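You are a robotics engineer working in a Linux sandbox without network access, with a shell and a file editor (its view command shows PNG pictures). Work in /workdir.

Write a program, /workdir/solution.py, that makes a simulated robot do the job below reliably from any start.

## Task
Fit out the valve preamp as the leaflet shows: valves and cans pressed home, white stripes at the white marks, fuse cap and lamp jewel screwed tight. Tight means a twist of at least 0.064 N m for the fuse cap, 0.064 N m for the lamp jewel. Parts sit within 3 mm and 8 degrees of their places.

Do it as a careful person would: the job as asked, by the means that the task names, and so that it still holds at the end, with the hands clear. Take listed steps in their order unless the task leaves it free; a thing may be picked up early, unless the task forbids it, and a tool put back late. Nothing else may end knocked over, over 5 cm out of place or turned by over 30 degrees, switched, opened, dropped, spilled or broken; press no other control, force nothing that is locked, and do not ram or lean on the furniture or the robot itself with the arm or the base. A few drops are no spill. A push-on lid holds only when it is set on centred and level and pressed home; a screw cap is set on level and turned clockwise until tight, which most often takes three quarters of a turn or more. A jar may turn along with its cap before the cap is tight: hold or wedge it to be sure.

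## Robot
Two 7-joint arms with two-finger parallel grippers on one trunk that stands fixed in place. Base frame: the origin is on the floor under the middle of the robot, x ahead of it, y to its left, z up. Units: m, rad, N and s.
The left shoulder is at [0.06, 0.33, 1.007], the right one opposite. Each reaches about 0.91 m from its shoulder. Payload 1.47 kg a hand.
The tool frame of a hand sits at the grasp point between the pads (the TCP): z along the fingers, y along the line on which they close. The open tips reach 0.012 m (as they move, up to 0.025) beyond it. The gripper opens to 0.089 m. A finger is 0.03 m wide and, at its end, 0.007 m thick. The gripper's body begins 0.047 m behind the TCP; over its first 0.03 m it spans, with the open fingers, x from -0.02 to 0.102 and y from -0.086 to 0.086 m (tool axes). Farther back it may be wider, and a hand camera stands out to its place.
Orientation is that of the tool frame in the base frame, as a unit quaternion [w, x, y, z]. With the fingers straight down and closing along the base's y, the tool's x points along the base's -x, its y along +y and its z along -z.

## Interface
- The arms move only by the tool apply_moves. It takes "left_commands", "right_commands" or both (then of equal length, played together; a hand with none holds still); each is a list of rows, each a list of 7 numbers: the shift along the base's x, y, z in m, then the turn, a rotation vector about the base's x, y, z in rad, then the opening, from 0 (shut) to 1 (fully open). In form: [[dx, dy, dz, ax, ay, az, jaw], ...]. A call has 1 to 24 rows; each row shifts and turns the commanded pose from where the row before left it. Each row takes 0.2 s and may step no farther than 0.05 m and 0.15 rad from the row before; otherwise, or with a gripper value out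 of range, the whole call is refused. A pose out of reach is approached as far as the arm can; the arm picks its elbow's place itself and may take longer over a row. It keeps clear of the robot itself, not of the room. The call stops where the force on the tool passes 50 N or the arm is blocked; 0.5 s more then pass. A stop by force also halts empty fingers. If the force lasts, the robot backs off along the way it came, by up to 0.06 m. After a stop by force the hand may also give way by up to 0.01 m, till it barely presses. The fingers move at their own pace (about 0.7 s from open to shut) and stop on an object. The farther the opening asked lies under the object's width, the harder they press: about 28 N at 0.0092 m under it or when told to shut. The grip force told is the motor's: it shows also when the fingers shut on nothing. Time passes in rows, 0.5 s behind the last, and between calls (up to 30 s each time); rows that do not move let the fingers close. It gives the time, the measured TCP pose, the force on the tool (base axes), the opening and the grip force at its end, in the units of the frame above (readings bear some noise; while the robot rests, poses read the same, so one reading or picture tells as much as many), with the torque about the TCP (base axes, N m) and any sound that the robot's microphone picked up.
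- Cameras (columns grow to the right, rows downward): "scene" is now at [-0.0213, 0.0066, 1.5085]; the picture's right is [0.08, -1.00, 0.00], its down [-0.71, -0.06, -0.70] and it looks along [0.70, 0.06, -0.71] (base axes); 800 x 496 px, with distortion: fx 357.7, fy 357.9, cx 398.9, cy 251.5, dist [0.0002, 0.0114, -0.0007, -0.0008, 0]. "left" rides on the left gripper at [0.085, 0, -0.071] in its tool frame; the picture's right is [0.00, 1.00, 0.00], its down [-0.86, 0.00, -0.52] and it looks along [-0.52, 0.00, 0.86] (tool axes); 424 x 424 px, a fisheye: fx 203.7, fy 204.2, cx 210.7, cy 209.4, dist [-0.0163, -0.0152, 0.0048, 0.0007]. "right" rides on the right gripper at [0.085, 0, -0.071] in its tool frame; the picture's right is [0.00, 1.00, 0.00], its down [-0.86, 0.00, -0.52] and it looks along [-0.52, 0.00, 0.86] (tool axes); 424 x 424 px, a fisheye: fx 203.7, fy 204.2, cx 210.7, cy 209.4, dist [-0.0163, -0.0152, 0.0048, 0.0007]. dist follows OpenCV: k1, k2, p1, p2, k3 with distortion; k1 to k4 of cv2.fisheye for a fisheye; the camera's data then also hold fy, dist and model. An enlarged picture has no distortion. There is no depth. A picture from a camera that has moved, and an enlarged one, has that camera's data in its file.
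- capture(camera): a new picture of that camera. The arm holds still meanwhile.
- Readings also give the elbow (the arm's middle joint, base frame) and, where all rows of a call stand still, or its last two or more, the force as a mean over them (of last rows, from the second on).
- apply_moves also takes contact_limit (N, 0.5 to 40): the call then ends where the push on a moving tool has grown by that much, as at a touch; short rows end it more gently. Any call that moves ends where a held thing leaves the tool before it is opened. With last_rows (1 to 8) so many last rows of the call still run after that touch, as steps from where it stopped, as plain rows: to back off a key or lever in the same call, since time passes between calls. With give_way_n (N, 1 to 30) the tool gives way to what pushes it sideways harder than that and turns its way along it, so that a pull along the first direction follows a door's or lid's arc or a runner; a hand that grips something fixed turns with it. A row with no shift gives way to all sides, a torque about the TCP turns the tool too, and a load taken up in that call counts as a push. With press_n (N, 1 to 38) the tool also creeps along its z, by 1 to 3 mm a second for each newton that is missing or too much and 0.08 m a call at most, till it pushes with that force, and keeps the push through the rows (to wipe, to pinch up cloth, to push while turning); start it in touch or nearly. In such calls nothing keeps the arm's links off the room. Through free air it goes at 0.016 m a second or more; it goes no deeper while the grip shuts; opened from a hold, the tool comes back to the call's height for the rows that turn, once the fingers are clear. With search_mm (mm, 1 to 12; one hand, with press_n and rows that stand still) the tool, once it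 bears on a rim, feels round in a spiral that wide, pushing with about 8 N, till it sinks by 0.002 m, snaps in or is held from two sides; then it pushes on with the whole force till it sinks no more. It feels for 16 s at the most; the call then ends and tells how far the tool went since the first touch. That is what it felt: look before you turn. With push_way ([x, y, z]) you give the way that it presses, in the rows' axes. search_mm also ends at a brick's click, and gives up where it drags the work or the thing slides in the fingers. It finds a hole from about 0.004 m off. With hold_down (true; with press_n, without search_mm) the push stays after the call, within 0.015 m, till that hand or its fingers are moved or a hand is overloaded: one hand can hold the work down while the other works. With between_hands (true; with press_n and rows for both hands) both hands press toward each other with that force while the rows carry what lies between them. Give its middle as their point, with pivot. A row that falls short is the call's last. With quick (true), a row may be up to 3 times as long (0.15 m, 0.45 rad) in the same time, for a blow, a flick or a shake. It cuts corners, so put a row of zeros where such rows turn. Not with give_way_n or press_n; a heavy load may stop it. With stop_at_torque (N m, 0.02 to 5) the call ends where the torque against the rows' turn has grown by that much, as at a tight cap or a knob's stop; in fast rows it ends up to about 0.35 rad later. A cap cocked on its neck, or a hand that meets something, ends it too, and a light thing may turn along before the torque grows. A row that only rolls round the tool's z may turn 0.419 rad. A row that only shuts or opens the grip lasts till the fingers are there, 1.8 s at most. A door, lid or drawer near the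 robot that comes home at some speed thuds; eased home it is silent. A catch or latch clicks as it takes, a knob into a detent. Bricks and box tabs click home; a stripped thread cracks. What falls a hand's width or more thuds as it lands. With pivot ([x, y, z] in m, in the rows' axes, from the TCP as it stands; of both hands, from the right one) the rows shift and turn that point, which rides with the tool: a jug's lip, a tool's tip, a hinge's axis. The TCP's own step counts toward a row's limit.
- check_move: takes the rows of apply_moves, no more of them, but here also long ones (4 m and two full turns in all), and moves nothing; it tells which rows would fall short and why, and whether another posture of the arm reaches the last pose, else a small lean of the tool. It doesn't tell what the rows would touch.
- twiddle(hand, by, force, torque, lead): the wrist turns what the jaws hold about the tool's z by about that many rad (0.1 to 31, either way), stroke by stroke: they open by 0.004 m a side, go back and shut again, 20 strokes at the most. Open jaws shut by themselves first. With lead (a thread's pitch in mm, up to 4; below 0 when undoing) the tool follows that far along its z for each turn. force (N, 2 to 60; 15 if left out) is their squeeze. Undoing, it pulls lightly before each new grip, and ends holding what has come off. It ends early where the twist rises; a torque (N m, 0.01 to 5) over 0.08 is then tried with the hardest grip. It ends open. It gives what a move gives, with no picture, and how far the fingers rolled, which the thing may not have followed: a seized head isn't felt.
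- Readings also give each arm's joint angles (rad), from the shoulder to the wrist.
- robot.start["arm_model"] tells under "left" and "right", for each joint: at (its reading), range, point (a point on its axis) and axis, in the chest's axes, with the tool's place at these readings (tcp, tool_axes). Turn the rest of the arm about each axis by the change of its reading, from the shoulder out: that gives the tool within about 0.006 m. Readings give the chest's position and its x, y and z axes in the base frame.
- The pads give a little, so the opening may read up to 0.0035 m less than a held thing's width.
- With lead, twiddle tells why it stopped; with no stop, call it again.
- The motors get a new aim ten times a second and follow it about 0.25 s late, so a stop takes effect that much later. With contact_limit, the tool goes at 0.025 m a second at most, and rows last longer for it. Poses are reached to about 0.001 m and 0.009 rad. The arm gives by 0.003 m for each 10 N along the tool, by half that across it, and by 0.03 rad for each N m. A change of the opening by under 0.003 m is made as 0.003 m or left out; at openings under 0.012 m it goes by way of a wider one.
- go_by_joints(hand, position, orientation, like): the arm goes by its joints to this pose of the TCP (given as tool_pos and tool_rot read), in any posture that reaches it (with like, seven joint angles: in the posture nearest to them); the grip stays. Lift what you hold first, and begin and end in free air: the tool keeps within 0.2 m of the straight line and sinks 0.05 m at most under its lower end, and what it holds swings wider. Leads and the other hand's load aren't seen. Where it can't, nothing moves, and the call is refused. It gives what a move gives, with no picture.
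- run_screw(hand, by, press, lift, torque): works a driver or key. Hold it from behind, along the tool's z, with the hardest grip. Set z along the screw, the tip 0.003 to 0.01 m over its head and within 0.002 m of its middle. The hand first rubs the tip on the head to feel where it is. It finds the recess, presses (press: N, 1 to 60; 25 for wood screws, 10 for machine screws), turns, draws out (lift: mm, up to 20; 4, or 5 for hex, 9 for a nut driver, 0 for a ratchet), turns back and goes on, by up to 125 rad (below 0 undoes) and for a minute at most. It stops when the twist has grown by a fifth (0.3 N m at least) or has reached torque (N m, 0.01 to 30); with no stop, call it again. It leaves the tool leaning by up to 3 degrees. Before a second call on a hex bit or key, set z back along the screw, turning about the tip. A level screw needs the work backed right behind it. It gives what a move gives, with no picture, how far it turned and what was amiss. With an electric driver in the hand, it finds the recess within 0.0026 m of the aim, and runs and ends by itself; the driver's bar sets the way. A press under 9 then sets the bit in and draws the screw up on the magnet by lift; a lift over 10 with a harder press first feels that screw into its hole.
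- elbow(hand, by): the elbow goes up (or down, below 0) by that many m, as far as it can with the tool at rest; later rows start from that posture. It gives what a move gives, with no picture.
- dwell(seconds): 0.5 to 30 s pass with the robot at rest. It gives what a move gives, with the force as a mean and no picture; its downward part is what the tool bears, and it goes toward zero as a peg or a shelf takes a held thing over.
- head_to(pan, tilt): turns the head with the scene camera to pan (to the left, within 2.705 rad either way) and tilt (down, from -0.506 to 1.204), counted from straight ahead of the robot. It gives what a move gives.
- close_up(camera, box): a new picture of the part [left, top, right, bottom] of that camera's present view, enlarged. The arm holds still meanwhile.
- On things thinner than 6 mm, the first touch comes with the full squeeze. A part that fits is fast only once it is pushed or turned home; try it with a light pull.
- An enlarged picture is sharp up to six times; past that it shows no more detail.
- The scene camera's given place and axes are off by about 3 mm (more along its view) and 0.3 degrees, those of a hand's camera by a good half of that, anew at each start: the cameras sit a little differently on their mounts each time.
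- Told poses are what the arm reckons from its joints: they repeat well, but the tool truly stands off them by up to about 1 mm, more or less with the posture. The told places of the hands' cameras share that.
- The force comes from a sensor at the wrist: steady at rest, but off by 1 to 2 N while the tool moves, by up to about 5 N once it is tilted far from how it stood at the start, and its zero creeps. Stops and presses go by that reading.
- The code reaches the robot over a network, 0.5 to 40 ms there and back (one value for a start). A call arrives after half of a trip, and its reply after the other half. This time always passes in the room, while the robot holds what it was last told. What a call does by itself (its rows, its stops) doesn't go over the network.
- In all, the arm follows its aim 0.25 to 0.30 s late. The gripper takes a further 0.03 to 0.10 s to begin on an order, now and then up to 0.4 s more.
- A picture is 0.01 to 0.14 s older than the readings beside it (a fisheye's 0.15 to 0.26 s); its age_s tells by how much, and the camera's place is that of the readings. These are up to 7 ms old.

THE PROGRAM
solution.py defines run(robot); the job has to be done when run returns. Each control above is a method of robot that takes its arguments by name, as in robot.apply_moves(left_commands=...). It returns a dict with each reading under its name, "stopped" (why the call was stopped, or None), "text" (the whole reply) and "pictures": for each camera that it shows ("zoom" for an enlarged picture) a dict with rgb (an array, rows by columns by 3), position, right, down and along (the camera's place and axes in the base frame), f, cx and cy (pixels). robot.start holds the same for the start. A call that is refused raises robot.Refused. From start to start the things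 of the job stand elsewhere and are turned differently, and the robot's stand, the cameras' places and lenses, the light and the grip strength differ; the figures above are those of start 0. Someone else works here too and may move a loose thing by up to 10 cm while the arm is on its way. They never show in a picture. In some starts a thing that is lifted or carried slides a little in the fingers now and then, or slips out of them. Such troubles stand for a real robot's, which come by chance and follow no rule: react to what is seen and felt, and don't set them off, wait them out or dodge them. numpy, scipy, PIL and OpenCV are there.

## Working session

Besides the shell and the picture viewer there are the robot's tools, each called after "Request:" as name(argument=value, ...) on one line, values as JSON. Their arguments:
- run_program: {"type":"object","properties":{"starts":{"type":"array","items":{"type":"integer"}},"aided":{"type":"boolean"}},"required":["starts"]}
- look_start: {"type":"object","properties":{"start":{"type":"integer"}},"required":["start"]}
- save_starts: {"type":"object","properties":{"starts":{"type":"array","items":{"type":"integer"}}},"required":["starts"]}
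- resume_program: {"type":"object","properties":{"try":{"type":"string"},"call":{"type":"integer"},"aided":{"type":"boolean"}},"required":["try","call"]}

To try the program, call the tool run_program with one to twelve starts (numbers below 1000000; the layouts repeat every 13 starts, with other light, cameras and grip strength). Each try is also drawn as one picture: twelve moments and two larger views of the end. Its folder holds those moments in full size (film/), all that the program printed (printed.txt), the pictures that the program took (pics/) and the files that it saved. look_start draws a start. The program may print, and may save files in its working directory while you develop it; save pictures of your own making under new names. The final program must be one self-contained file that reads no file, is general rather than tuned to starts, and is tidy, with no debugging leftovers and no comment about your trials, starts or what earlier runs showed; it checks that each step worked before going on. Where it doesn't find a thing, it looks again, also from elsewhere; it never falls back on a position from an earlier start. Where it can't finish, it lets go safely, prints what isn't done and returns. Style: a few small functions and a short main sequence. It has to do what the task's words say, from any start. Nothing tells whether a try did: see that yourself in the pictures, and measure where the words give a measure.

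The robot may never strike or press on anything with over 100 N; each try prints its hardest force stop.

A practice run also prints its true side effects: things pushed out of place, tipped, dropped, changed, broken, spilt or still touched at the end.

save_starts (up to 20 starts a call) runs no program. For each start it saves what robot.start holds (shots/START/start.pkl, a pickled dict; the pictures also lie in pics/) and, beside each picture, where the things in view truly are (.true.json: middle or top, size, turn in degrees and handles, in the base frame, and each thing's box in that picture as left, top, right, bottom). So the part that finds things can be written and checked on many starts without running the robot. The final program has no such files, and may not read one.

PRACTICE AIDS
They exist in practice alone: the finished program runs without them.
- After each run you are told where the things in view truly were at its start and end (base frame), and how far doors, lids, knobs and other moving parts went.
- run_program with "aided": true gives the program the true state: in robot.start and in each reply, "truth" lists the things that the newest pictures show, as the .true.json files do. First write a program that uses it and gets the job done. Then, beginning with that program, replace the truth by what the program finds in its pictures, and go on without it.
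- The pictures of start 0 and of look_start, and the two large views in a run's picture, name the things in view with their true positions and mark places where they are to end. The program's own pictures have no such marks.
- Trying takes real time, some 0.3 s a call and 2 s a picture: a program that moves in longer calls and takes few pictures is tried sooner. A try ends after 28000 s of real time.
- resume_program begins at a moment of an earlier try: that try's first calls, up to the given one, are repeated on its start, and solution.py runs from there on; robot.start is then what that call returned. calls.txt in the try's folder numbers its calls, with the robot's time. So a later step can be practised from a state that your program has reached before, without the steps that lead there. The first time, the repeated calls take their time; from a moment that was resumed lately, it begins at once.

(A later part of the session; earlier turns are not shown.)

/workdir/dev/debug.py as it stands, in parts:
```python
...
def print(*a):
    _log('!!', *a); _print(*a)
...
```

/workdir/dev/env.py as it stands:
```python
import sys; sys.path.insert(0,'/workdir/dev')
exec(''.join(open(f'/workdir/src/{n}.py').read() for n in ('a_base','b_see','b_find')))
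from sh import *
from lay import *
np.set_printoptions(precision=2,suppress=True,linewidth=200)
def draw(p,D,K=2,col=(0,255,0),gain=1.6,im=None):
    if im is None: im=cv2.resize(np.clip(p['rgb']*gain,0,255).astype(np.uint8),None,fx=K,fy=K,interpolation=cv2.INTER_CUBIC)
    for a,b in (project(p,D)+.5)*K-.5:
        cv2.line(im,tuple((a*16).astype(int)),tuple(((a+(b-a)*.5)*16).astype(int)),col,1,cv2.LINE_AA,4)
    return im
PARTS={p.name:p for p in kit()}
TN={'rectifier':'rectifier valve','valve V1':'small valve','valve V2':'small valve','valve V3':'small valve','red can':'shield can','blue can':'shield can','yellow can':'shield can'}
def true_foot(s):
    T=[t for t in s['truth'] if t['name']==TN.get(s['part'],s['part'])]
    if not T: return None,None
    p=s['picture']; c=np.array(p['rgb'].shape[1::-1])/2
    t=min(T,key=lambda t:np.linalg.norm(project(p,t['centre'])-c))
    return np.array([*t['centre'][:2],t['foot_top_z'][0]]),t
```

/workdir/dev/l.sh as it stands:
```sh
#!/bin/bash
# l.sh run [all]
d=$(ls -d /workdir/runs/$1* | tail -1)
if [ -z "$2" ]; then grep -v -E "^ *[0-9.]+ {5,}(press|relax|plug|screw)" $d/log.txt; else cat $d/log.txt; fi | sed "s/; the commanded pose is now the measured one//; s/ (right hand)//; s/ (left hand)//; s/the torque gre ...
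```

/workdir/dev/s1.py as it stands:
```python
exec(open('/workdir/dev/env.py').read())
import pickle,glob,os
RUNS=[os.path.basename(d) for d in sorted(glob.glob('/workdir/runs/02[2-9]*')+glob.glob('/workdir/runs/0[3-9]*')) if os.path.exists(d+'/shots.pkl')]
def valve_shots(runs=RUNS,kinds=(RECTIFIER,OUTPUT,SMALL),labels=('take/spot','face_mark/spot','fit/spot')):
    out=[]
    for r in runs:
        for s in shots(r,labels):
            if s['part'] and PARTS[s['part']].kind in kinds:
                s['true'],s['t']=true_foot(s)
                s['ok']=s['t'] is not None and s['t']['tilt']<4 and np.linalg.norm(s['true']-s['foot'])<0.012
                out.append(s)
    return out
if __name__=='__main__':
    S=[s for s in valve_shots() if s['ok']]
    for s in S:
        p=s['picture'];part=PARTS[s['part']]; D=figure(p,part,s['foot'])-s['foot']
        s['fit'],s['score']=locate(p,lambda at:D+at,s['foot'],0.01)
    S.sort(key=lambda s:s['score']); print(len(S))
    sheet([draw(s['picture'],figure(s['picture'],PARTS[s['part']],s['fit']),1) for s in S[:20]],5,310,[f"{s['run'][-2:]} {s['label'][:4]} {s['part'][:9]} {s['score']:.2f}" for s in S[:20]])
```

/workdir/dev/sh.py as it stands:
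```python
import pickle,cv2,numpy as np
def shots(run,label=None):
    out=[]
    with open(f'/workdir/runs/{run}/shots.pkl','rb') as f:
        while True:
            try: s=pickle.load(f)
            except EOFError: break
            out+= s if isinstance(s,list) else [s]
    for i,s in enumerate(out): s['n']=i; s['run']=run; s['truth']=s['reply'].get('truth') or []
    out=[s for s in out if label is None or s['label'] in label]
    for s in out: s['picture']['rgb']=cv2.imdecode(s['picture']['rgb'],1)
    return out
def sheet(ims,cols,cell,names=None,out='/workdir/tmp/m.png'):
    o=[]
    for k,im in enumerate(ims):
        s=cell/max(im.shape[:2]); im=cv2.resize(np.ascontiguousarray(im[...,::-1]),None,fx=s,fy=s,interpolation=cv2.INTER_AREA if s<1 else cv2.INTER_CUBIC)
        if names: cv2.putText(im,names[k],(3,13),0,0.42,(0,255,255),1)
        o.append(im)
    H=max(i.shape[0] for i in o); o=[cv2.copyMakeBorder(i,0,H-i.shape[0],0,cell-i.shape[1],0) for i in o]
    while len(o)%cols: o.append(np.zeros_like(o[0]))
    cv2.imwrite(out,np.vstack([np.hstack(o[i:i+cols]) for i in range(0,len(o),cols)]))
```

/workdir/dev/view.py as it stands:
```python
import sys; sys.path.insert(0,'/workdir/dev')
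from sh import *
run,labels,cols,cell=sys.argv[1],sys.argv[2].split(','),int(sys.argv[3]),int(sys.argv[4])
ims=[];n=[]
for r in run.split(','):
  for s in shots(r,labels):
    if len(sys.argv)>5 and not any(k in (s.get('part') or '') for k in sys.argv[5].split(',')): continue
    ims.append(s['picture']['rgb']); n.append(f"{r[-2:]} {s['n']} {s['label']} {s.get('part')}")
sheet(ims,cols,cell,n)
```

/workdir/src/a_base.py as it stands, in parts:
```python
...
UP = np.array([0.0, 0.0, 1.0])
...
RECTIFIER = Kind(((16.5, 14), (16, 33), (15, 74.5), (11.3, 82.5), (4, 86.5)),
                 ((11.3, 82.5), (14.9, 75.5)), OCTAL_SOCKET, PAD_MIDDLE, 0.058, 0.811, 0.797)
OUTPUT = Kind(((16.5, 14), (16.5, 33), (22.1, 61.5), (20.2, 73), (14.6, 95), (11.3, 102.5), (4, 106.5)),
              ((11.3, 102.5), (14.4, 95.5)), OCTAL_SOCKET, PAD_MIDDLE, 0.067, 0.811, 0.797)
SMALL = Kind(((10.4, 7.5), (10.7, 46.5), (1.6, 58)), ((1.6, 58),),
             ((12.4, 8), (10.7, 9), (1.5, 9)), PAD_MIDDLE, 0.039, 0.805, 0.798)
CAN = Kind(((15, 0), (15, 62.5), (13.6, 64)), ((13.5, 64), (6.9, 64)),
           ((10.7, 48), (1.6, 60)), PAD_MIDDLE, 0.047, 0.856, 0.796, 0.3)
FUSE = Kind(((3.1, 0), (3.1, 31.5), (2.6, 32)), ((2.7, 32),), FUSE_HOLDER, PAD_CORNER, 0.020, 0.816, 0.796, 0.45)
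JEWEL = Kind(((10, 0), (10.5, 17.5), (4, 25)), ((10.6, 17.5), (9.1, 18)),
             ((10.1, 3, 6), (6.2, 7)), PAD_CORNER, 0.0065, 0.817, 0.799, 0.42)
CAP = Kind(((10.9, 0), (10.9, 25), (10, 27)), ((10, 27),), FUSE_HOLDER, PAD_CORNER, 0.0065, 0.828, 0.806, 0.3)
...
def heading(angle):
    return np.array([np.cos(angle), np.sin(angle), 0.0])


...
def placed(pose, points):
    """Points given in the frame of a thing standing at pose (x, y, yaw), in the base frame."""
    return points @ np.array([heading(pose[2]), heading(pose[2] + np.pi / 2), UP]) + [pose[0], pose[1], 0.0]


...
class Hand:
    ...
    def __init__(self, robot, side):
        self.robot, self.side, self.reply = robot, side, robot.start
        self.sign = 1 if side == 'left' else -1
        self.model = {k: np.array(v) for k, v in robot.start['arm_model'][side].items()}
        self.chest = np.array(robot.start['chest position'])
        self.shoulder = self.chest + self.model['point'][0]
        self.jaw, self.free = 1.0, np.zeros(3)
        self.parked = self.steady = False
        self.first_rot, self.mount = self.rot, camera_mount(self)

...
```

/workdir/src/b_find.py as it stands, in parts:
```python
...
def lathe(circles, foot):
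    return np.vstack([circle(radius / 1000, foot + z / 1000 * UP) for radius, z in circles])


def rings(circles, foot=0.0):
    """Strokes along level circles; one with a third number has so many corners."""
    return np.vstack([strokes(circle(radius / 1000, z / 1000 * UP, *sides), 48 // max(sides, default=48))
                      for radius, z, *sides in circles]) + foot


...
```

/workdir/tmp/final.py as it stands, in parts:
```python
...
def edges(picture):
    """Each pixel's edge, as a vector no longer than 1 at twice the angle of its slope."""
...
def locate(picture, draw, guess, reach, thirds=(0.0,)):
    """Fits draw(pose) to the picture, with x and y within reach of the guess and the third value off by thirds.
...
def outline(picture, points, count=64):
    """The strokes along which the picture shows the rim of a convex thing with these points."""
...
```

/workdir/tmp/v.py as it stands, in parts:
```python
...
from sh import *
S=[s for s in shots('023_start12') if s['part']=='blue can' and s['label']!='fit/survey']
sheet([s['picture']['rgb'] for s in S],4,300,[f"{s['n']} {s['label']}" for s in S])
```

Request:
run_program(starts=[22,23,24,25,26,27,28,29], aided=true)

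```text
start 22: the program ran to its end; ended at 483 s after 442 calls; force stops 0; side effects: none; picture: runs/024_start22/film.png
truly, at the start (base frame, m): valve preamp middle [0.805, -0.004, 0.797], turned -86.0 degrees; output valve middle [0.736, 0.326, 0.799], turned -59.0 degrees; rectifier valve middle [0.708, 0.26, 0.789], turned -164.0 degrees; small valve middle [0.647, 0.287, 0.782], turned -114.0 degrees; small valve middle [0.676, 0.353, 0.782], turned -114.0 degrees; small valve middle [0.621, 0.377, 0.782], turned -114.0 degrees; shield can middle [0.639, -0.133, 0.772], turned -79.0 degrees; shield can middle [0.654, -0.214, 0.772], turned -78.0 degrees; shield can middle [0.635, 0.04, 0.772], turned -106.0 degrees; fuse cap middle [0.56, -0.11, 0.753], turned -69.0 degrees; lamp jewel middle [0.558, -0.175, 0.752], turned -74.0 degrees; tall block middle [0.57, -0.282, 0.78], turned -94.0 degrees; door lever middle [0.339, 0.522, 1.021], turned to -0.0 degrees (shut 0.0, open 40.0); tall block middle [0.643, -0.282, 0.78], turned -87.0 degrees; short block middle [0.563, -0.356, 0.755], turned -86.0 degrees; extra tall block middle [0.727, -0.278, 0.792], turned -94.0 degrees
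truly, at the end (base frame, m): valve preamp middle [0.805, -0.004, 0.797], turned -86.0 degrees; fuse middle [0.592, 0.311, 0.761], turned -113.0 degrees; output valve middle [0.839, 0.099, 0.85], turned -87.0 degrees; rectifier valve middle [0.845, 0.021, 0.84], turned -85.0 degrees; small valve middle [0.649, 0.288, 0.77], turned -94.0 degrees; small valve middle [0.676, 0.354, 0.782], turned -113.0 degrees; small valve middle [0.621, 0.377, 0.782], turned -113.0 degrees; shield can middle [0.639, -0.133, 0.772], turned -79.0 degrees; shield can middle [0.654, -0.214, 0.772], turned -78.0 degrees; shield can middle [0.635, 0.04, 0.772], turned -106.0 degrees; fuse cap middle [0.56, -0.11, 0.753], turned -69.0 degrees; lamp jewel middle [0.558, -0.175, 0.752], turned -74.0 degrees; door lever middle [0.339, 0.522, 1.021], turned to -0.0 degrees (shut 0.0, open 40.0); door middle [0.05, 0.522, 0.999], turned to 0.0 degrees (shut 0.0, open 100.0); tall block middle [0.57, -0.282, 0.78], turned -94.0 degrees; short block middle [0.563, -0.356, 0.755], turned -86.0 degrees
truly, parts that move: door lever turns from 0 (shut) to 40 (open) degrees: -0 at the start, -0 to -0 on the way, -0 at the end; door turns from 0 (shut) to 100 (open) degrees: 0 at the start, 0 to 0 on the way, 0 at the end
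rectifier: it has slid in the fingers
valve V3: it has slid in the fingers
valve V3: it has slid in the fingers
valve V3: it does not go home
valve V3: it does not go home
Trouble: it does not go home
Trouble: it is not where it should be
Trouble: it is not where it should be
Trouble: it is not where it should be
Trouble: it is not where it should be
Not done: valve V3, valve V2, valve V1, red can, yellow can, blue can, fuse, lamp jewel, fuse cap

start 23: the program ran to its end; ended at 453 s after 397 calls; force stops 0; side effects: none; picture: runs/024_start23/film.png
truly, at the start (base frame, m): valve preamp middle [0.841, -0.033, 0.797], turned -82.0 degrees; output valve middle [0.714, 0.336, 0.799], turned -38.0 degrees; rectifier valve middle [0.711, 0.264, 0.789], turned -143.0 degrees; small valve middle [0.645, 0.267, 0.782], turned -93.0 degrees; small valve middle [0.648, 0.339, 0.782], turned -93.0 degrees; small valve middle [0.588, 0.342, 0.782], turned -93.0 degrees; shield can middle [0.558, -0.041, 0.772], turned -113.0 degrees; shield can middle [0.644, -0.211, 0.772], turned -82.0 degrees; shield can middle [0.631, 0.019, 0.772], turned -99.0 degrees; fuse cap middle [0.706, 0.025, 0.753], turned -114.0 degrees; lamp jewel middle [0.579, -0.156, 0.752], turned -93.0 degrees; door lever middle [0.339, 0.522, 1.021], turned to -0.0 degrees (shut 0.0, open 40.0); tall block middle [0.57, -0.282, 0.78], turned -93.0 degrees
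truly, at the end (base frame, m): valve preamp middle [0.841, -0.033, 0.797], turned -82.0 degrees; fuse middle [0.585, 0.27, 0.761], turned -93.0 degrees; output valve middle [0.867, 0.071, 0.851], turned -81.0 degrees; rectifier valve middle [0.88, -0.006, 0.84], turned -80.0 degrees; small valve middle [0.648, 0.288, 0.77], turned -5.0 degrees; small valve middle [0.649, 0.338, 0.782], turned -93.0 degrees; small valve middle [0.589, 0.341, 0.782], turned -93.0 degrees; shield can middle [0.558, -0.041, 0.772], turned -113.0 degrees; shield can middle [0.644, -0.211, 0.772], turned -82.0 degrees; shield can middle [0.631, 0.019, 0.772], turned -99.0 degrees; fuse cap middle [0.706, 0.025, 0.753], turned -114.0 degrees; lamp jewel middle [0.579, -0.156, 0.752], turned -93.0 degrees; door lever middle [0.339, 0.522, 1.021], turned to -0.0 degrees (shut 0.0, open 40.0); door middle [0.05, 0.522, 0.999], turned to 0.0 degrees (shut 0.0, open 100.0); tall block middle [0.57, -0.282, 0.78], turned -93.0 degrees; short block middle [0.563, -0.356, 0.755], turned -86.0 degrees
truly, parts that move: door lever turns from 0 (shut) to 40 (open) degrees: -0 at the start, -0 to -0 on the way, -0 at the end; door turns from 0 (shut) to 100 (open) degrees: 0 at the start, 0 to 0 on the way, 0 at the end
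output valve: it has slid in the fingers
valve V3: it has slid in the fingers
valve V3: it has slid in the fingers
valve V3: it has slid in the fingers
valve V3: it does not go home
Trouble: it does not go home
Trouble: it is not where it should be
Trouble: it is not where it should be
Trouble: it is not where it should be
Trouble: it is not where it should be
Not done: valve V3, valve V2, valve V1, red can, yellow can, blue can, fuse, lamp jewel, fuse cap

start 24: the program ran to its end; ended at 417 s after 383 calls; force stops 0; side effects: none; picture: runs/024_start24/film.png
truly, at the start (base frame, m): valve preamp middle [0.816, -0.01, 0.797], turned -106.0 degrees; output valve middle [0.721, 0.342, 0.799], turned -40.0 degrees; rectifier valve middle [0.716, 0.27, 0.789], turned -145.0 degrees; small valve middle [0.65, 0.275, 0.782], turned -95.0 degrees; small valve middle [0.655, 0.347, 0.782], turned -95.0 degrees; small valve middle [0.596, 0.352, 0.782], turned -95.0 degrees; shield can middle [0.539, -0.059, 0.772], turned -89.0 degrees; shield can middle [0.711, -0.218, 0.772], turned -92.0 degrees; shield can middle [0.646, -0.046, 0.772], turned -77.0 degrees; fuse cap middle [0.661, -0.14, 0.753], turned -106.0 degrees; lamp jewel middle [0.565, -0.192, 0.752], turned -92.0 degrees; door lever middle [0.339, 0.522, 1.021], turned to -0.0 degrees (shut 0.0, open 40.0); tall block middle [0.57, -0.282, 0.78], turned -94.0 degrees; tall block middle [0.643, -0.282, 0.78], turned -87.0 degrees; short block middle [0.563, -0.356, 0.755], turned -86.0 degrees; extra tall block middle [0.727, -0.278, 0.792], turned -94.0 degrees
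truly, at the end (base frame, m): valve preamp middle [0.816, -0.01, 0.797], turned -106.0 degrees; fuse middle [0.59, 0.28, 0.761], turned -95.0 degrees; output valve middle [0.881, 0.076, 0.851], turned -106.0 degrees; rectifier valve middle [0.862, 0.0, 0.84], turned -106.0 degrees; small valve middle [0.631, 0.277, 0.77], turned -94.0 degrees; small valve middle [0.656, 0.347, 0.782], turned -94.0 degrees; small valve middle [0.596, 0.352, 0.782], turned -94.0 degrees; shield can middle [0.539, -0.059, 0.772], turned -89.0 degrees; shield can middle [0.711, -0.218, 0.772], turned -92.0 degrees; shield can middle [0.646, -0.046, 0.772], turned -77.0 degrees; fuse cap middle [0.661, -0.14, 0.753], turned -106.0 degrees; lamp jewel middle [0.565, -0.192, 0.752], turned -92.0 degrees; door lever middle [0.339, 0.522, 1.021], turned to -0.0 degrees (shut 0.0, open 40.0); door middle [0.05, 0.522, 0.999], turned to 0.0 degrees (shut 0.0, open 100.0); tall block middle [0.57, -0.282, 0.78], turned -94.0 degrees; short block middle [0.563, -0.356, 0.755], turned -86.0 degrees
truly, parts that move: door lever turns from 0 (shut) to 40 (open) degrees: -0 at the start, -0 to -0 on the way, -0 at the end; door turns from 0 (shut) to 100 (open) degrees: 0 at the start, 0 to 0 on the way, 0 at the end
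rectifier: it has slid in the fingers
valve V3: it does not go home
valve V3: it has slid in the fingers
valve V3: it has slid in the fingers
valve V3: it has slid in the fingers
Trouble: it has slid in the fingers
Trouble: it is not where it should be
Trouble: it is not where it should be
Trouble: it is not where it should be
Trouble: it is not where it should be
Not done: valve V3, valve V2, valve V1, red can, yellow can, blue can, fuse, lamp jewel, fuse cap

start 25: the program ran to its end; ended at 575 s after 538 calls; force stops 0; side effects: none; picture: runs/024_start25/film.png
truly, at the start (base frame, m): valve preamp middle [0.817, -0.034, 0.797], turned -91.0 degrees; output valve middle [0.735, 0.286, 0.799], turned -40.0 degrees; rectifier valve middle [0.73, 0.215, 0.789], turned -145.0 degrees; small valve middle [0.664, 0.22, 0.782], turned -95.0 degrees; small valve middle [0.67, 0.292, 0.782], turned -95.0 degrees; small valve middle [0.61, 0.296, 0.782], turned -95.0 degrees; shield can middle [0.653, -0.134, 0.772], turned -94.0 degrees; shield can middle [0.612, -0.215, 0.772], turned -77.0 degrees; shield can middle [0.649, -0.035, 0.772], turned -103.0 degrees; fuse cap middle [0.551, -0.111, 0.753], turned -115.0 degrees; lamp jewel middle [0.698, -0.158, 0.752], turned -78.0 degrees; door lever middle [0.339, 0.522, 1.021], turned to -0.0 degrees (shut 0.0, open 40.0); tall block middle [0.57, -0.282, 0.78], turned -94.0 degrees; valve holder middle [0.671, 0.255, 0.75], turned -95.0 degrees; tall block middle [0.643, -0.282, 0.78], turned -87.0 degrees; short block middle [0.563, -0.356, 0.755], turned -86.0 degrees
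truly, at the end (base frame, m): valve preamp middle [0.817, -0.034, 0.797], turned -91.0 degrees; fuse middle [0.604, 0.223, 0.761], turned -94.0 degrees; output valve middle [0.859, 0.065, 0.85], turned -92.0 degrees; rectifier valve middle [0.858, -0.013, 0.84], turned -92.0 degrees; small valve middle [0.783, -0.028, 0.827], turned -115.0 degrees; small valve middle [0.67, 0.291, 0.782], turned -94.0 degrees; small valve middle [0.535, 0.249, 0.75], turned -153.0 degrees; shield can middle [0.653, -0.134, 0.772], turned -94.0 degrees; shield can middle [0.612, -0.215, 0.772], turned -77.0 degrees; shield can middle [0.649, -0.035, 0.772], turned -103.0 degrees; fuse cap middle [0.551, -0.111, 0.753], turned -115.0 degrees; lamp jewel middle [0.698, -0.158, 0.752], turned -78.0 degrees; door lever middle [0.339, 0.522, 1.021], turned to -0.0 degrees (shut 0.0, open 40.0); door middle [0.05, 0.522, 0.999], turned to 0.0 degrees (shut 0.0, open 100.0); tall block middle [0.57, -0.282, 0.78], turned -94.0 degrees; short block middle [0.563, -0.356, 0.755], turned -86.0 degrees
truly, parts that move: door lever turns from 0 (shut) to 40 (open) degrees: -0 at the start, -0 to -0 on the way, -0 at the end; door turns from 0 (shut) to 100 (open) degrees: 0 at the start, 0 to 0 on the way, 0 at the end
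rectifier: it has slid in the fingers
valve V2: it has slid in the fingers
valve V2: it has slid in the fingers
valve V2: it does not go home
valve V2: it does not go home
Trouble: it does not go home
Trouble: it is not where it should be
Trouble: it is not where it should be
Trouble: it is not where it should be
Trouble: it is not where it should be
Not done: valve V2, valve V1, red can, yellow can, blue can, fuse, lamp jewel, fuse cap

start 26: the program ran to its end; ended at 1220 s after 860 calls; force stops 0; side effects: none; picture: runs/024_start26/film.png
truly, at the start (base frame, m): valve preamp middle [0.772, 0.011, 0.797], turned -93.0 degrees; output valve middle [0.744, 0.297, 0.799], turned -62.0 degrees; rectifier valve middle [0.712, 0.233, 0.789], turned -167.0 degrees; small valve middle [0.653, 0.263, 0.782], turned -117.0 degrees; small valve middle [0.685, 0.327, 0.782], turned -117.0 degrees; small valve middle [0.632, 0.354, 0.782], turned -117.0 degrees; shield can middle [0.641, -0.139, 0.772], turned -56.0 degrees; shield can middle [0.754, -0.201, 0.772], turned -79.0 degrees; shield can middle [0.636, 0.002, 0.772], turned -104.0 degrees; fuse cap middle [0.644, -0.083, 0.753], turned -116.0 degrees; lamp jewel middle [0.591, -0.06, 0.752], turned -52.0 degrees; door lever middle [0.339, 0.522, 1.021], turned to -0.0 degrees (shut 0.0, open 40.0); tall block middle [0.57, -0.282, 0.78], turned -94.0 degrees; tall block middle [0.643, -0.282, 0.78], turned -87.0 degrees; short block middle [0.563, -0.356, 0.755], turned -86.0 degrees; extra tall block middle [0.727, -0.278, 0.792], turned -94.0 degrees
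truly, at the end (base frame, m): valve preamp middle [0.771, 0.012, 0.797], turned -94.0 degrees; output valve middle [0.818, 0.11, 0.85], turned -95.0 degrees; rectifier valve middle [0.813, 0.032, 0.84], turned -95.0 degrees; small valve middle [0.737, 0.02, 0.827], turned -136.0 degrees; small valve middle [0.745, 0.134, 0.827], turned -144.0 degrees; small valve middle [0.741, 0.077, 0.827], turned -146.0 degrees; shield can middle [0.744, 0.134, 0.828], turned -21.0 degrees; shield can middle [0.741, 0.077, 0.828], turned 1.0 degrees; shield can middle [0.737, 0.02, 0.828], turned -118.0 degrees; fuse cap middle [0.73, -0.1, 0.82], turned -124.0 degrees; lamp jewel middle [0.733, -0.041, 0.812], turned -90.0 degrees; door lever middle [0.339, 0.522, 1.021], turned to -0.0 degrees (shut 0.0, open 40.0); door middle [0.05, 0.522, 0.999], turned to 0.0 degrees (shut 0.0, open 100.0); tall block middle [0.57, -0.282, 0.78], turned -94.0 degrees; short block middle [0.563, -0.356, 0.755], turned -86.0 degrees; short block middle [0.563, -0.428, 0.755], turned -91.0 degrees
truly, parts that move: door lever turns from 0 (shut) to 40 (open) degrees: -0 at the start, -0 to -0 on the way, -0 at the end; door turns from 0 (shut) to 100 (open) degrees: 0 at the start, 0 to 0 on the way, 0 at the end
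rectifier: it has slid in the fingers
blue can: it has slid in the fingers
Trouble: it has slid in the fingers
fuse: it does not go into its holder
Done.

start 27: the program ran to its end; ended at 428 s after 404 calls; force stops 0; side effects: none; picture: runs/024_start27/film.png
truly, at the start (base frame, m): valve preamp middle [0.811, 0.031, 0.797], turned -91.0 degrees; output valve middle [0.727, 0.343, 0.799], turned -51.0 degrees; rectifier valve middle [0.707, 0.274, 0.789], turned -156.0 degrees; small valve middle [0.644, 0.293, 0.782], turned -106.0 degrees; small valve middle [0.664, 0.362, 0.782], turned -106.0 degrees; small valve middle [0.607, 0.379, 0.782], turned -106.0 degrees; shield can middle [0.693, -0.159, 0.772], turned -103.0 degrees; shield can middle [0.623, -0.219, 0.772], turned -111.0 degrees; shield can middle [0.648, -0.093, 0.772], turned -101.0 degrees; fuse cap middle [0.693, -0.229, 0.753], turned -115.0 degrees; lamp jewel middle [0.551, -0.168, 0.752], turned -108.0 degrees; door lever middle [0.339, 0.522, 1.021], turned to -0.0 degrees (shut 0.0, open 40.0); short block middle [0.567, -0.572, 0.755], turned -92.0 degrees; short block middle [0.569, -0.5, 0.755], turned -88.0 degrees; short block middle [0.566, -0.644, 0.755], turned -94.0 degrees; tall block middle [0.567, -0.718, 0.78], turned -92.0 degrees
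truly, at the end (base frame, m): valve preamp middle [0.811, 0.031, 0.797], turned -91.0 degrees; fuse middle [0.587, 0.31, 0.761], turned -107.0 degrees; output valve middle [0.852, 0.131, 0.85], turned -91.0 degrees; rectifier valve middle [0.851, 0.052, 0.84], turned -91.0 degrees; small valve middle [0.625, 0.292, 0.77], turned -95.0 degrees; small valve middle [0.665, 0.362, 0.782], turned -107.0 degrees; small valve middle [0.607, 0.379, 0.782], turned -107.0 degrees; shield can middle [0.693, -0.159, 0.772], turned -103.0 degrees; shield can middle [0.623, -0.219, 0.772], turned -111.0 degrees; shield can middle [0.648, -0.093, 0.772], turned -101.0 degrees; fuse cap middle [0.693, -0.229, 0.753], turned -115.0 degrees; lamp jewel middle [0.551, -0.168, 0.752], turned -108.0 degrees; door lever middle [0.339, 0.522, 1.021], turned to -0.0 degrees (shut 0.0, open 40.0); door middle [0.05, 0.522, 0.999], turned to 0.0 degrees (shut 0.0, open 100.0); tall block middle [0.57, -0.282, 0.78], turned -93.0 degrees; short block middle [0.563, -0.356, 0.755], turned -86.0 degrees
truly, parts that move: door lever turns from 0 (shut) to 40 (open) degrees: -0 at the start, -0 to -0 on the way, -0 at the end; door turns from 0 (shut) to 100 (open) degrees: 0 at the start, 0 to 0 on the way, 0 at the end
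rectifier: it has slid in the fingers
valve V3: it has slid in the fingers
valve V3: it does not go home
valve V3: it does not go home
valve V3: it has slid in the fingers
Trouble: it has slid in the fingers
Trouble: there is no room to take it
Trouble: there is no room to take it
Trouble: there is no room to take it
Trouble: there is no room to take it
Not done: valve V3, valve V2, valve V1, red can, yellow can, blue can, fuse, lamp jewel, fuse cap

start 28: the program ran to its end; ended at 420 s after 383 calls; force stops 0; side effects: none; picture: runs/024_start28/film.png
truly, at the start (base frame, m): valve preamp middle [0.809, 0.005, 0.797], turned -100.0 degrees; output valve middle [0.72, 0.312, 0.799], turned -55.0 degrees; rectifier valve middle [0.695, 0.245, 0.789], turned -160.0 degrees; small valve middle [0.633, 0.268, 0.782], turned -110.0 degrees; small valve middle [0.658, 0.335, 0.782], turned -110.0 degrees; small valve middle [0.602, 0.356, 0.782], turned -110.0 degrees; shield can middle [0.755, -0.194, 0.772], turned -66.0 degrees; shield can middle [0.651, -0.143, 0.772], turned -80.0 degrees; shield can middle [0.589, -0.072, 0.772], turned -85.0 degrees; fuse cap middle [0.656, 0.021, 0.753], turned -80.0 degrees; lamp jewel middle [0.583, -0.221, 0.752], turned -108.0 degrees; door lever middle [0.339, 0.522, 1.021], turned to -0.0 degrees (shut 0.0, open 40.0); valve holder middle [0.649, 0.3, 0.75], turned -110.0 degrees; tall block middle [0.57, -0.282, 0.78], turned -93.0 degrees; tall block middle [0.643, -0.282, 0.78], turned -87.0 degrees; door middle [0.05, 0.522, 0.999], turned to 0.0 degrees (shut 0.0, open 100.0)
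truly, at the end (base frame, m): valve preamp middle [0.809, 0.005, 0.797], turned -100.0 degrees; fuse middle [0.577, 0.288, 0.761], turned -111.0 degrees; output valve middle [0.865, 0.097, 0.851], turned -100.0 degrees; rectifier valve middle [0.853, 0.02, 0.84], turned -100.0 degrees; small valve middle [0.777, 0.017, 0.827], turned -126.0 degrees; small valve middle [0.658, 0.335, 0.782], turned -111.0 degrees; small valve middle [0.502, 0.356, 0.75], turned -86.0 degrees; shield can middle [0.755, -0.194, 0.772], turned -66.0 degrees; shield can middle [0.651, -0.143, 0.772], turned -80.0 degrees; shield can middle [0.589, -0.072, 0.772], turned -85.0 degrees; fuse cap middle [0.656, 0.021, 0.753], turned -80.0 degrees; lamp jewel middle [0.583, -0.221, 0.752], turned -108.0 degrees; door lever middle [0.339, 0.522, 1.021], turned to -0.0 degrees (shut 0.0, open 40.0); door middle [0.05, 0.522, 0.999], turned to -0.0 degrees (shut 0.0, open 100.0); tall block middle [0.57, -0.282, 0.78], turned -93.0 degrees; short block middle [0.563, -0.356, 0.755], turned -86.0 degrees
truly, parts that move: door lever turns from 0 (shut) to 40 (open) degrees: -0 at the start, -0 to -0 on the way, -0 at the end; door turns from 0 (shut) to 100 (open) degrees: 0 at the start, 0 to 0 on the way, -0 at the end
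output valve: it has slid in the fingers
valve V2: it has slid in the fingers
valve V2: it does not go home
valve V2: it has slid in the fingers
valve V2: it has slid in the fingers
Trouble: stopped (left hand): the arm was blocked (forearm on something outside); the commanded pose is now the measured one
Trouble: there is no room to take it
Trouble: there is no room to take it
Trouble: there is no room to take it
Trouble: there is no room to take it
Not done: valve V2, valve V1, red can, yellow can, blue can, fuse, lamp jewel, fuse cap

start 29: the program ran to its end; ended at 489 s after 428 calls; force stops 0; side effects: none; picture: runs/024_start29/film.png
truly, at the start (base frame, m): valve preamp middle [0.782, -0.044, 0.797], turned -91.0 degrees; output valve middle [0.717, 0.312, 0.799], turned 0.0 degrees; rectifier valve middle [0.758, 0.254, 0.789], turned -105.0 degrees; small valve middle [0.705, 0.215, 0.782], turned -55.0 degrees; small valve middle [0.663, 0.274, 0.782], turned -55.0 degrees; small valve middle [0.614, 0.239, 0.782], turned -55.0 degrees; shield can middle [0.661, -0.159, 0.772], turned -92.0 degrees; shield can middle [0.631, -0.226, 0.772], turned -109.0 degrees; shield can middle [0.626, 0.007, 0.772], turned -89.0 degrees; fuse cap middle [0.661, -0.078, 0.753], turned -56.0 degrees; lamp jewel middle [0.583, -0.162, 0.752], turned -85.0 degrees; door lever middle [0.339, 0.522, 1.021], turned to -0.0 degrees (shut 0.0, open 40.0); tall block middle [0.57, -0.282, 0.78], turned -94.0 degrees; tall block middle [0.643, -0.282, 0.78], turned -87.0 degrees
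truly, at the end (base frame, m): valve preamp middle [0.782, -0.044, 0.797], turned -91.0 degrees; fuse middle [0.657, 0.184, 0.761], turned -53.0 degrees; output valve middle [0.824, 0.055, 0.85], turned -92.0 degrees; rectifier valve middle [0.824, -0.024, 0.84], turned -90.0 degrees; small valve middle [0.748, -0.038, 0.827], turned -71.0 degrees; small valve middle [0.662, 0.277, 0.782], turned -53.0 degrees; small valve middle [0.631, 0.236, 0.77], turned -108.0 degrees; shield can middle [0.661, -0.159, 0.772], turned -92.0 degrees; shield can middle [0.631, -0.226, 0.772], turned -109.0 degrees; shield can middle [0.626, 0.007, 0.772], turned -89.0 degrees; fuse cap middle [0.661, -0.078, 0.753], turned -56.0 degrees; lamp jewel middle [0.583, -0.162, 0.752], turned -85.0 degrees; door lever middle [0.339, 0.522, 1.021], turned to -0.0 degrees (shut 0.0, open 40.0); door middle [0.05, 0.522, 0.999], turned to 0.0 degrees (shut 0.0, open 100.0); tall block middle [0.57, -0.282, 0.78], turned -94.0 degrees; short block middle [0.563, -0.356, 0.755], turned -86.0 degrees
truly, parts that move: door lever turns from 0 (shut) to 40 (open) degrees: -0 at the start, -0 to -0 on the way, -0 at the end; door turns from 0 (shut) to 100 (open) degrees: 0 at the start, 0 to 0 on the way, 0 at the end
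rectifier: it has slid in the fingers
valve V2: it has slid in the fingers
valve V2: it has slid in the fingers
valve V2: it has slid in the fingers
valve V2: it has slid in the fingers
Trouble: it has slid in the fingers
Trouble: it is not where it should be
Trouble: it is not where it should be
Trouble: it is not where it should be
Trouble: it is not where it should be
Not done: valve V2, valve V1, red can, yellow can, blue can, fuse, lamp jewel, fuse cap
```

```bash
cd /workdir; for s in 22 23 24 25 26 27 28 29; do echo "# $s"; dev/l.sh 024_start$s | grep -E "INJECT| side |==" | grep -B1 -E "INJECT| side" | grep -v "^--" | sed "s/array//; s/'//g" | cut -c1-110; done | head -90; python3 dev/view.py 024_start22,024_start23,024_start24,024_start26,024_start27 gauge/spot_sideways 6 260
```

```text
# 22
 14.4 == rectifier call 9
 108.5 !! INJECT [ 2.8 -2.7] lean 1.8
 125.1 side [-1. -2.2] lean 3.0 score 0.38 (TRUE, ([ 1.9, -0.8, -0.5]), tilt, 2)
 232.8 == valve V3 call 199
 255.4 !! INJECT [ 2.8 -3.8] lean -0.8
 269.4 side [-0.9 3.2] lean -7.1 score 0.20 (TRUE, ([ 0.5, -1. , -7.5]), tilt, 0)
 289.1 side [ 1. -1.2] lean -3.3 score 0.20 (TRUE, ([ 1.3, -1.7, -7.1]), tilt, 7)
 359.4 side [1.4 2.3] lean 9.3 score 0.20 (TRUE, ([ 1.6, -0.5, -3.1]), tilt, 60)
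# 23
 14.4 == rectifier call 9
 106.0 !! INJECT [ 0. -3.5] lean -4.1
 130.8 == output valve call 107
 191.7 !! INJECT [ 2.8 -1.4] lean -2.7
 208.6 side [-0.7 -1.6] lean -2.3 score 0.32 (TRUE, ([-0.9, -0.9, -0.9]), tilt, 3)
 239.0 == valve V3 call 202
 261.0 !! INJECT [ 3.6 -2.5] lean -6.7
 276.3 side [-1.2 3.8] lean -2.3 score 0.22 (TRUE, ([-1.3, -0.3, -6.3]), tilt, 7)
 299.6 side [-7.1 0.4] lean -0.5 score 0.22 (TRUE, ([-0.5, 0.5, -7.1]), tilt, 5)
 321.3 side [-7.1 -1.1] lean -1.6 score 0.22 (TRUE, ([-0.5, -0. , -6.6]), tilt, 5)
# 24
 13.7 == rectifier call 9
 96.5 !! INJECT [-3.5 -0.7] lean -4.4
 115.4 side [-1.9 -0.4] lean -3.2 score 0.29 (TRUE, ([-1. , -0.4, -0.7]), tilt, 5)
 219.9 == valve V3 call 197
 242.3 !! INJECT [-1.5 -4.6] lean 3.5
 302.0 side [4.9 2.8] lean 7.0 score 0.19 (TRUE, ([-4.8, 0.4, -6.2]), tilt, 29)
 322.0 side [-3.6 -3.9] lean 9.6 score 0.22 (TRUE, ([-16.1, 4.8, -1.8]), tilt, 22)
 341.6 side [-6.2 10.8] lean -4.1 score 0.21 (TRUE, ([-8.2, 4.2, -8.8]), tilt, 12)
# 25
 16.7 == rectifier call 12
 117.1 !! INJECT [-0.1 -3.3] lean -0.7
 137.0 side [ 3. -2.4] lean -2.1 score 0.28 (TRUE, ([-0.3, 1.5, -0.6]), tilt, 1)
 298.2 == valve V2 call 263
 327.0 !! INJECT [-5.8 0.8] lean 2.2
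 342.2 side [6.3 8.4] lean -7.0 score 0.20 (TRUE, ([-5.1, -0.6, -8.2]), tilt, 3)
 361.9 side [-1.9 -1.7] lean 19.5 score 0.22 (TRUE, ([-10. , -3.7, -7.6]), tilt, 10)
 426.9 side [3.8 0.2] lean -9.8 score 0.19 (TRUE, ([-17.9, -0.3, 0.5]), tilt, 19)
# 26
 12.8 == rectifier call 8
 103.5 !! INJECT [ 2.3 -5.2] lean 3.3
 118.8 side [-2.3 -3.1] lean 4.7 score 0.41 (TRUE, ([ 1.7, 1.6, -4.1]), tilt, 4)
 263.6 == valve V2 call 231
 285.3 !! INJECT [-2.3 -4.6] lean -0.2
 421.7 == blue can call 379
 443.3 !! INJECT [ 1.7 -5.6] lean 2.6
 497.6 == fuse call 449
 522.4 !! INJECT [ 0.6 -1.8] lean 4.7
 551.8 side [-0.1 -2.3] lean 3.3 score 0.34 (TRUE, ([ 0.7, -0.3, 0.3]), tilt, 4)
# 27
 12.4 == rectifier call 8
 101.7 !! INJECT [-2.9 -2.5] lean 6.2
 119.0 side [ 2.8 -3.1] lean 5.9 score 0.32 (TRUE, ([ 2.2, -0.4, -1.8]), tilt, 7)
 227.5 == valve V3 call 194
 249.3 !! INJECT [ 4.5 -0.5] lean 4.7
 263.1 side [0.3 2.1] lean -7.3 score 0.21 (TRUE, ([ 2.7, -0. , -3.9]), tilt, 5)
 330.7 side [2.8 4.9] lean 12.4 score 0.20 (TRUE, ([ 5.5, 9.6, -6.7]), tilt, 21)
 397.8 side [-2.7 4.7] lean 8.7 score 0.22 (TRUE, ([ 9. , 9.7, -11.3]), tilt, 23)
# 28
 132.7 == output valve call 106
 185.8 !! INJECT [5.5 0.7] lean -5.8
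 202.5 side [-3. -0.7] lean -6.4 score 0.30 (TRUE, ([-2.2, 1. , -2.1]), tilt, 6)
 271.2 == valve V2 call 234
 292.9 !! INJECT [ 4.2 -1.5] lean 4.4
 307.1 side [0.2 2.3] lean -7.6 score 0.22 (TRUE, ([ 0.8, 0.2, -4.8]), tilt, 4)
 375.3 side [-0.2 8.6] lean 8.3 score 0.21 (TRUE, ([ 7.2, 11.9, -11.4]), tilt, 23)
 394.7 side [3.7 5.8] lean 0.1 score 0.17 (TRUE, ([ 8.2, 23.8, -18.3]), tilt, 15)
# 29
 14.1 == rectifier call 9
 92.2 !! INJECT [ 1.1 -2.1] lean -5.9
 113.7 side [-3.1 -3.3] lean -2.1 score 0.37 (TRUE, ([-1.2, -0.6, -1.5]), tilt, 6)
 334.0 == valve V2 call 292
 357.1 !! INJECT [-5.9 -0.3] lean 6.1
 371.9 side [11.8 -4.3] lean -5.8 score 0.19 (TRUE, ([-9.8, 0.4, 1.7]), tilt, 6)
 390.8 side [-5.6 -1.3] lean 19.6 score 0.26 (TRUE, ([-11.8, -18.5, 2. ]), tilt, 12)
 409.5 side [-8.9 9.3] lean 16.3 score 0.29 (TRUE, ([-10.2, -4.3, -2.9]), tilt, 8)
```

View /workdir/tmp/m.png

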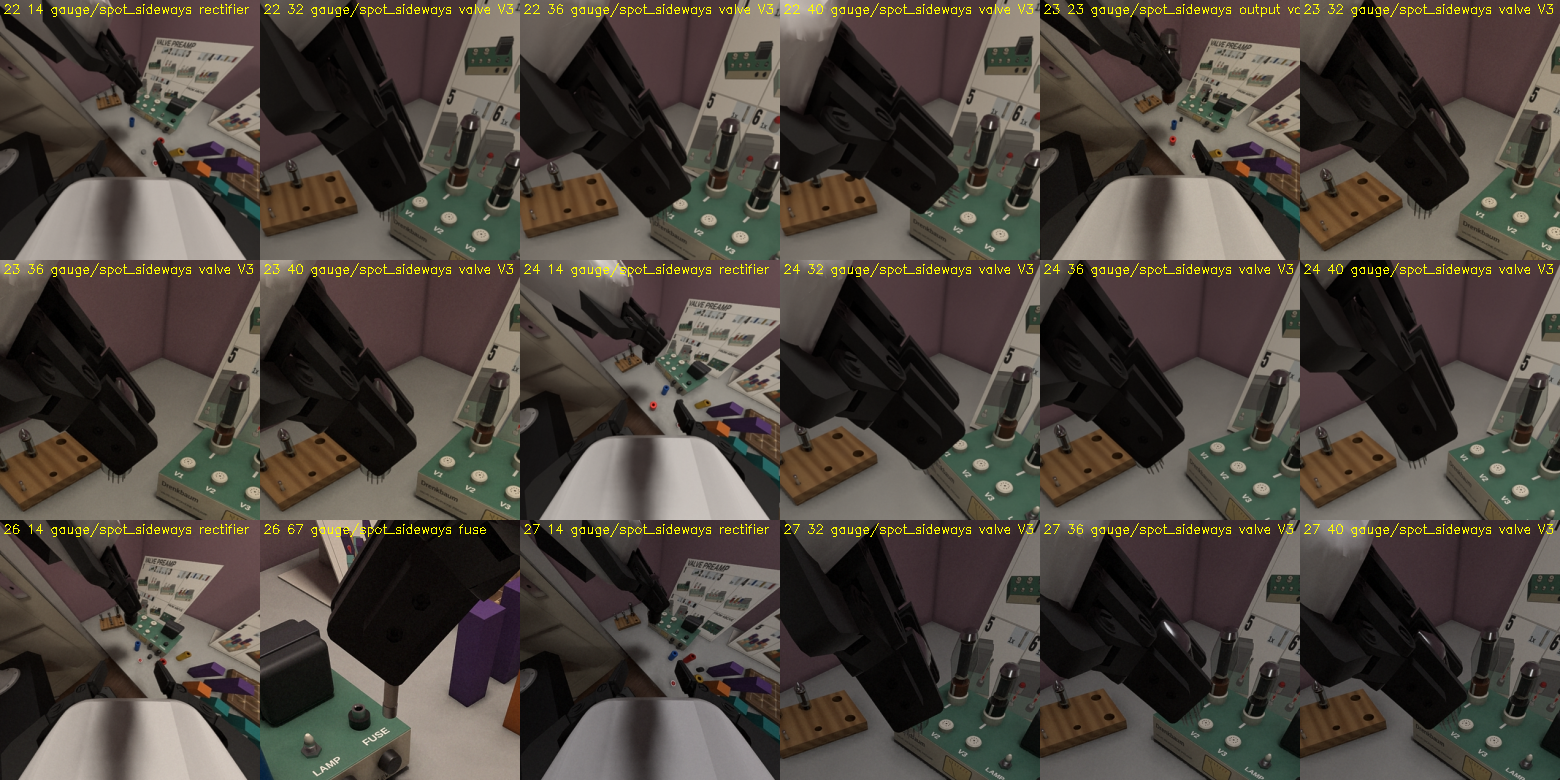

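```bash
cd /workdir; cat > dev/s3.py <<'E'
exec(open('/workdir/dev/s1.py').read().split("if __name__")[0])
def held(runs,kinds):
    out=[]
    for r in runs:
        for s in shots(r,('bring/spot_held','gauge/spot_held')):
            part=PARTS[s['part']]
            if part.kind not in kinds: continue
            R=Rotation.from_quat(s['reply']['rot']); az=R.as_euler('ZYX')[0]; s['az']=az; s['R']=R
            s['grip']=s['reply']['pos']+R.apply(part.kind.pad)
            T=[t for t in s['truth'] if t['name']==TN.get(s['part'],s['part'])]
            t=min(T,key=lambda t:np.linalg.norm(t['centre']-s['grip'])) if T else None
            s['t']=t; s['plane']=np.array([heading(az),UP,heading(az-np.pi/2)])
            if t is None: continue
            s['off']=s['plane']@(np.array(t['centre'])-s['grip']-(part.height/2-part.kind.hold)*UP)
            if t['tilt']<13 and np.linalg.norm(s['off'])<0.012: out.append(s)
    return out
if __name__=='__main__':
    S=held([r for r in RUNS if r.startswith('024')],(SMALL,))
    print(S[0]['t'])
    sheet([np.clip(s['picture']['rgb'][20:-120,70:-70]*2.,0,255).astype(np.uint8) for s in S[:24]],6,260,[f"{s['run'][-2:]} {s['n']} T{-np.degrees(s['R'].as_euler('ZYX')[1]):.0f} {np.round(s['off'][:2]*1000)} t{s['t']['tilt']}" for s in S[:24]]); print(S[0]['picture']['rgb'].shape,len(S))
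E
python3 dev/s3.py
```

```text
{'name': 'small valve', 'centre': [0.734, 0.017, 0.855], 'size': [0.021, 0.021, 0.058], 'yaw': -133.0, 'tilt': 1, 'foot_top_z': [0.826, 0.885]}
(424, 424, 3) 39
```

View /workdir/tmp/m.png

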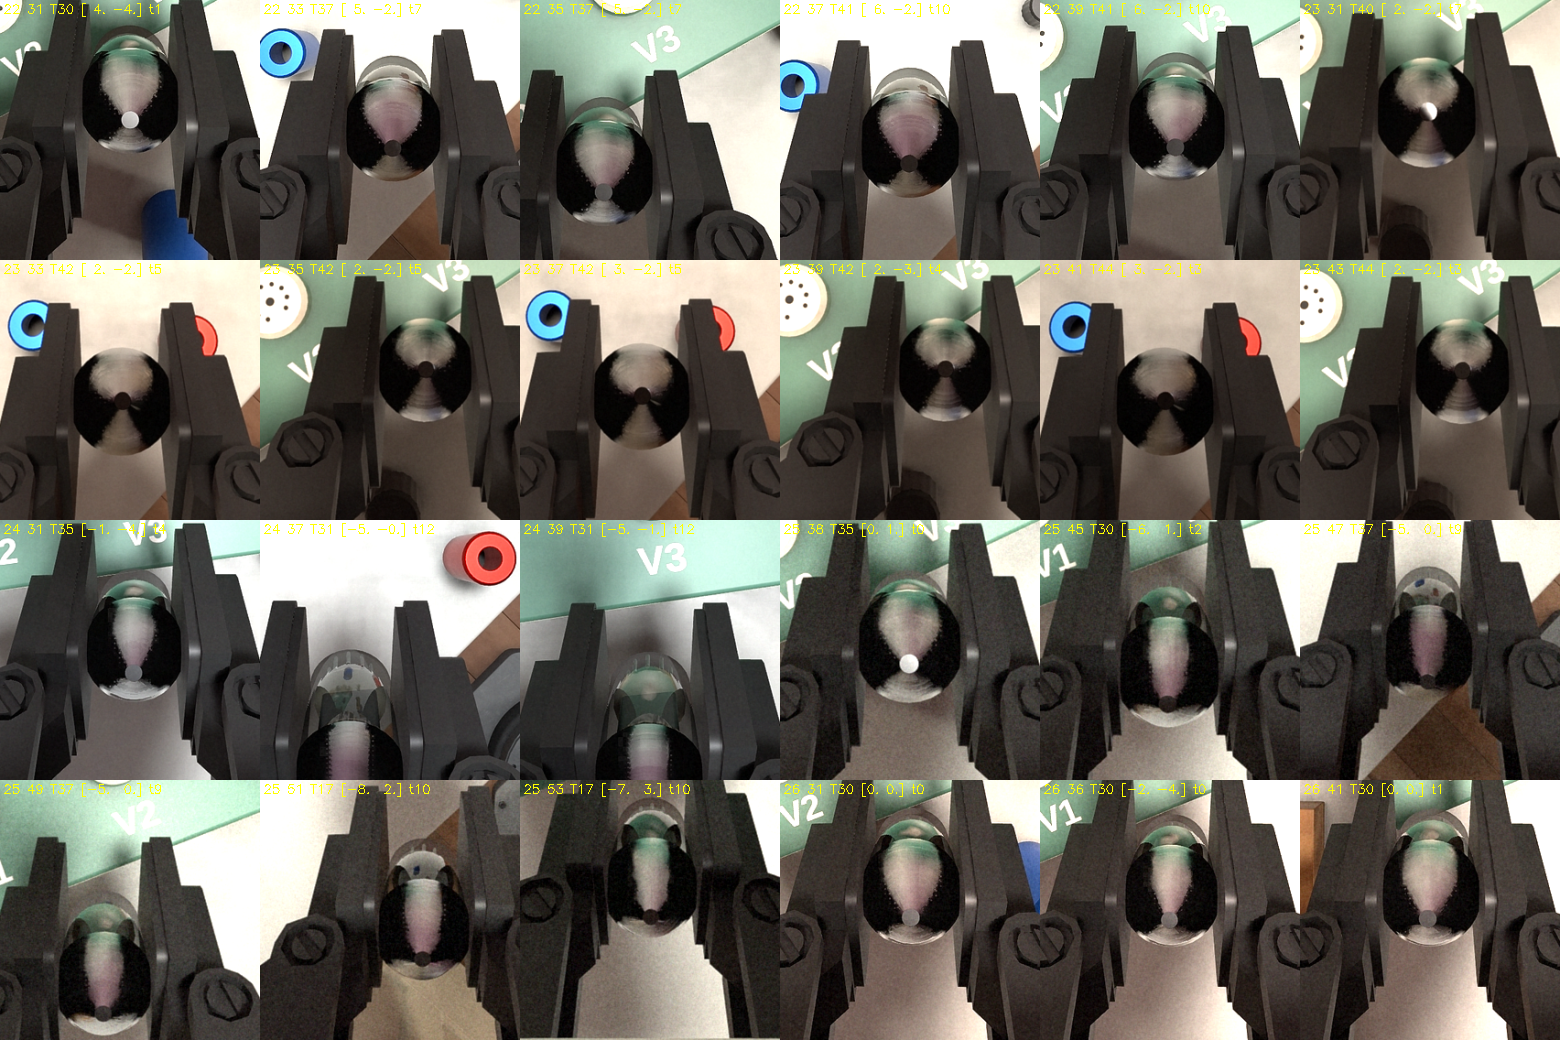

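```bash
cd /workdir; cat > dev/s4.py <<'E'
exec(open('/workdir/dev/s3.py').read().split("if __name__=='__main__':\n    S=held")[0])
def fit_held(s,part,R=None,n=64):
    p=s['picture']; plane=s['plane']; edges(p)
    pic=dict(p,position=plane@(p['position']-s['grip']),**{a:plane@p[a] for a in('right','down','along')})
    low=-part.kind.hold*UP
    body=lathe(part.kind.profile,low)[:,[0,2,1]]; top=rings(R or part.kind.rings,low)[...,[0,2,1]]
    dr=lambda at:np.vstack([outline(pic,placed(at,body),n),placed(at,top)])
    pose,score=locate(pic,dr,np.zeros(3),0.012,np.radians(np.arange(-16,17,2.)))
    return pose,score,pic,dr(pose)
if __name__=='__main__':
    kind={'s':SMALL,'r':RECTIFIER,'o':OUTPUT,'c':CAN,'f':FUSE,'j':JEWEL,'k':CAP}[sys.argv[1]]
    S=held([r for r in RUNS if r.startswith(('024','023_start7','023_start12'))],(kind,)); ims=[];N=[];E=[]
    for s in S:
        part=PARTS[s['part']]
        pose,score,pic,D=fit_held(s,part,eval(sys.argv[2]) if len(sys.argv)>2 else None)
        c=placed(pose,np.array([0,part.height/2-part.kind.hold,0]))-[0,part.height/2-part.kind.hold,0]
        e=[*((c-s['off'])[:2]*1000),abs(np.degrees(pose[2]))-s['t']['tilt']]; E.append(e)
        ims.append(draw(pic,D,1,gain=2)[20:-100,60:-60]); N.append(f"{s['run'][-2:]} {s['n']} {np.round(e,1)} L{np.degrees(pose[2]):.0f} {score:.2f}")
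    E=np.array(E); print(len(E),np.median(E,0),np.percentile(abs(E-np.median(E,0)),[50,90,100],axis=0))
    o=np.argsort(-abs(E[:,2])-abs(E[:,0])-.3*abs(E[:,1]))[:12]
    sheet([ims[i] for i in o],6,260,[N[i] for i in o])
E
python3 dev/s4.py s; python3 dev/s4.py s "((1.6,58),(10.7,46.5))"
```

```text
45 [-0.89 -2.05  0.19] [[ 0.79  1.83  0.55]
 [ 3.95  4.1   4.06]
 [ 5.49  7.54 13.55]]
45 [-0.62 -1.53  0.05] [[ 0.68  1.94  0.75]
 [ 4.5   3.05  5.13]
 [ 5.61  5.84 13.75]]
```

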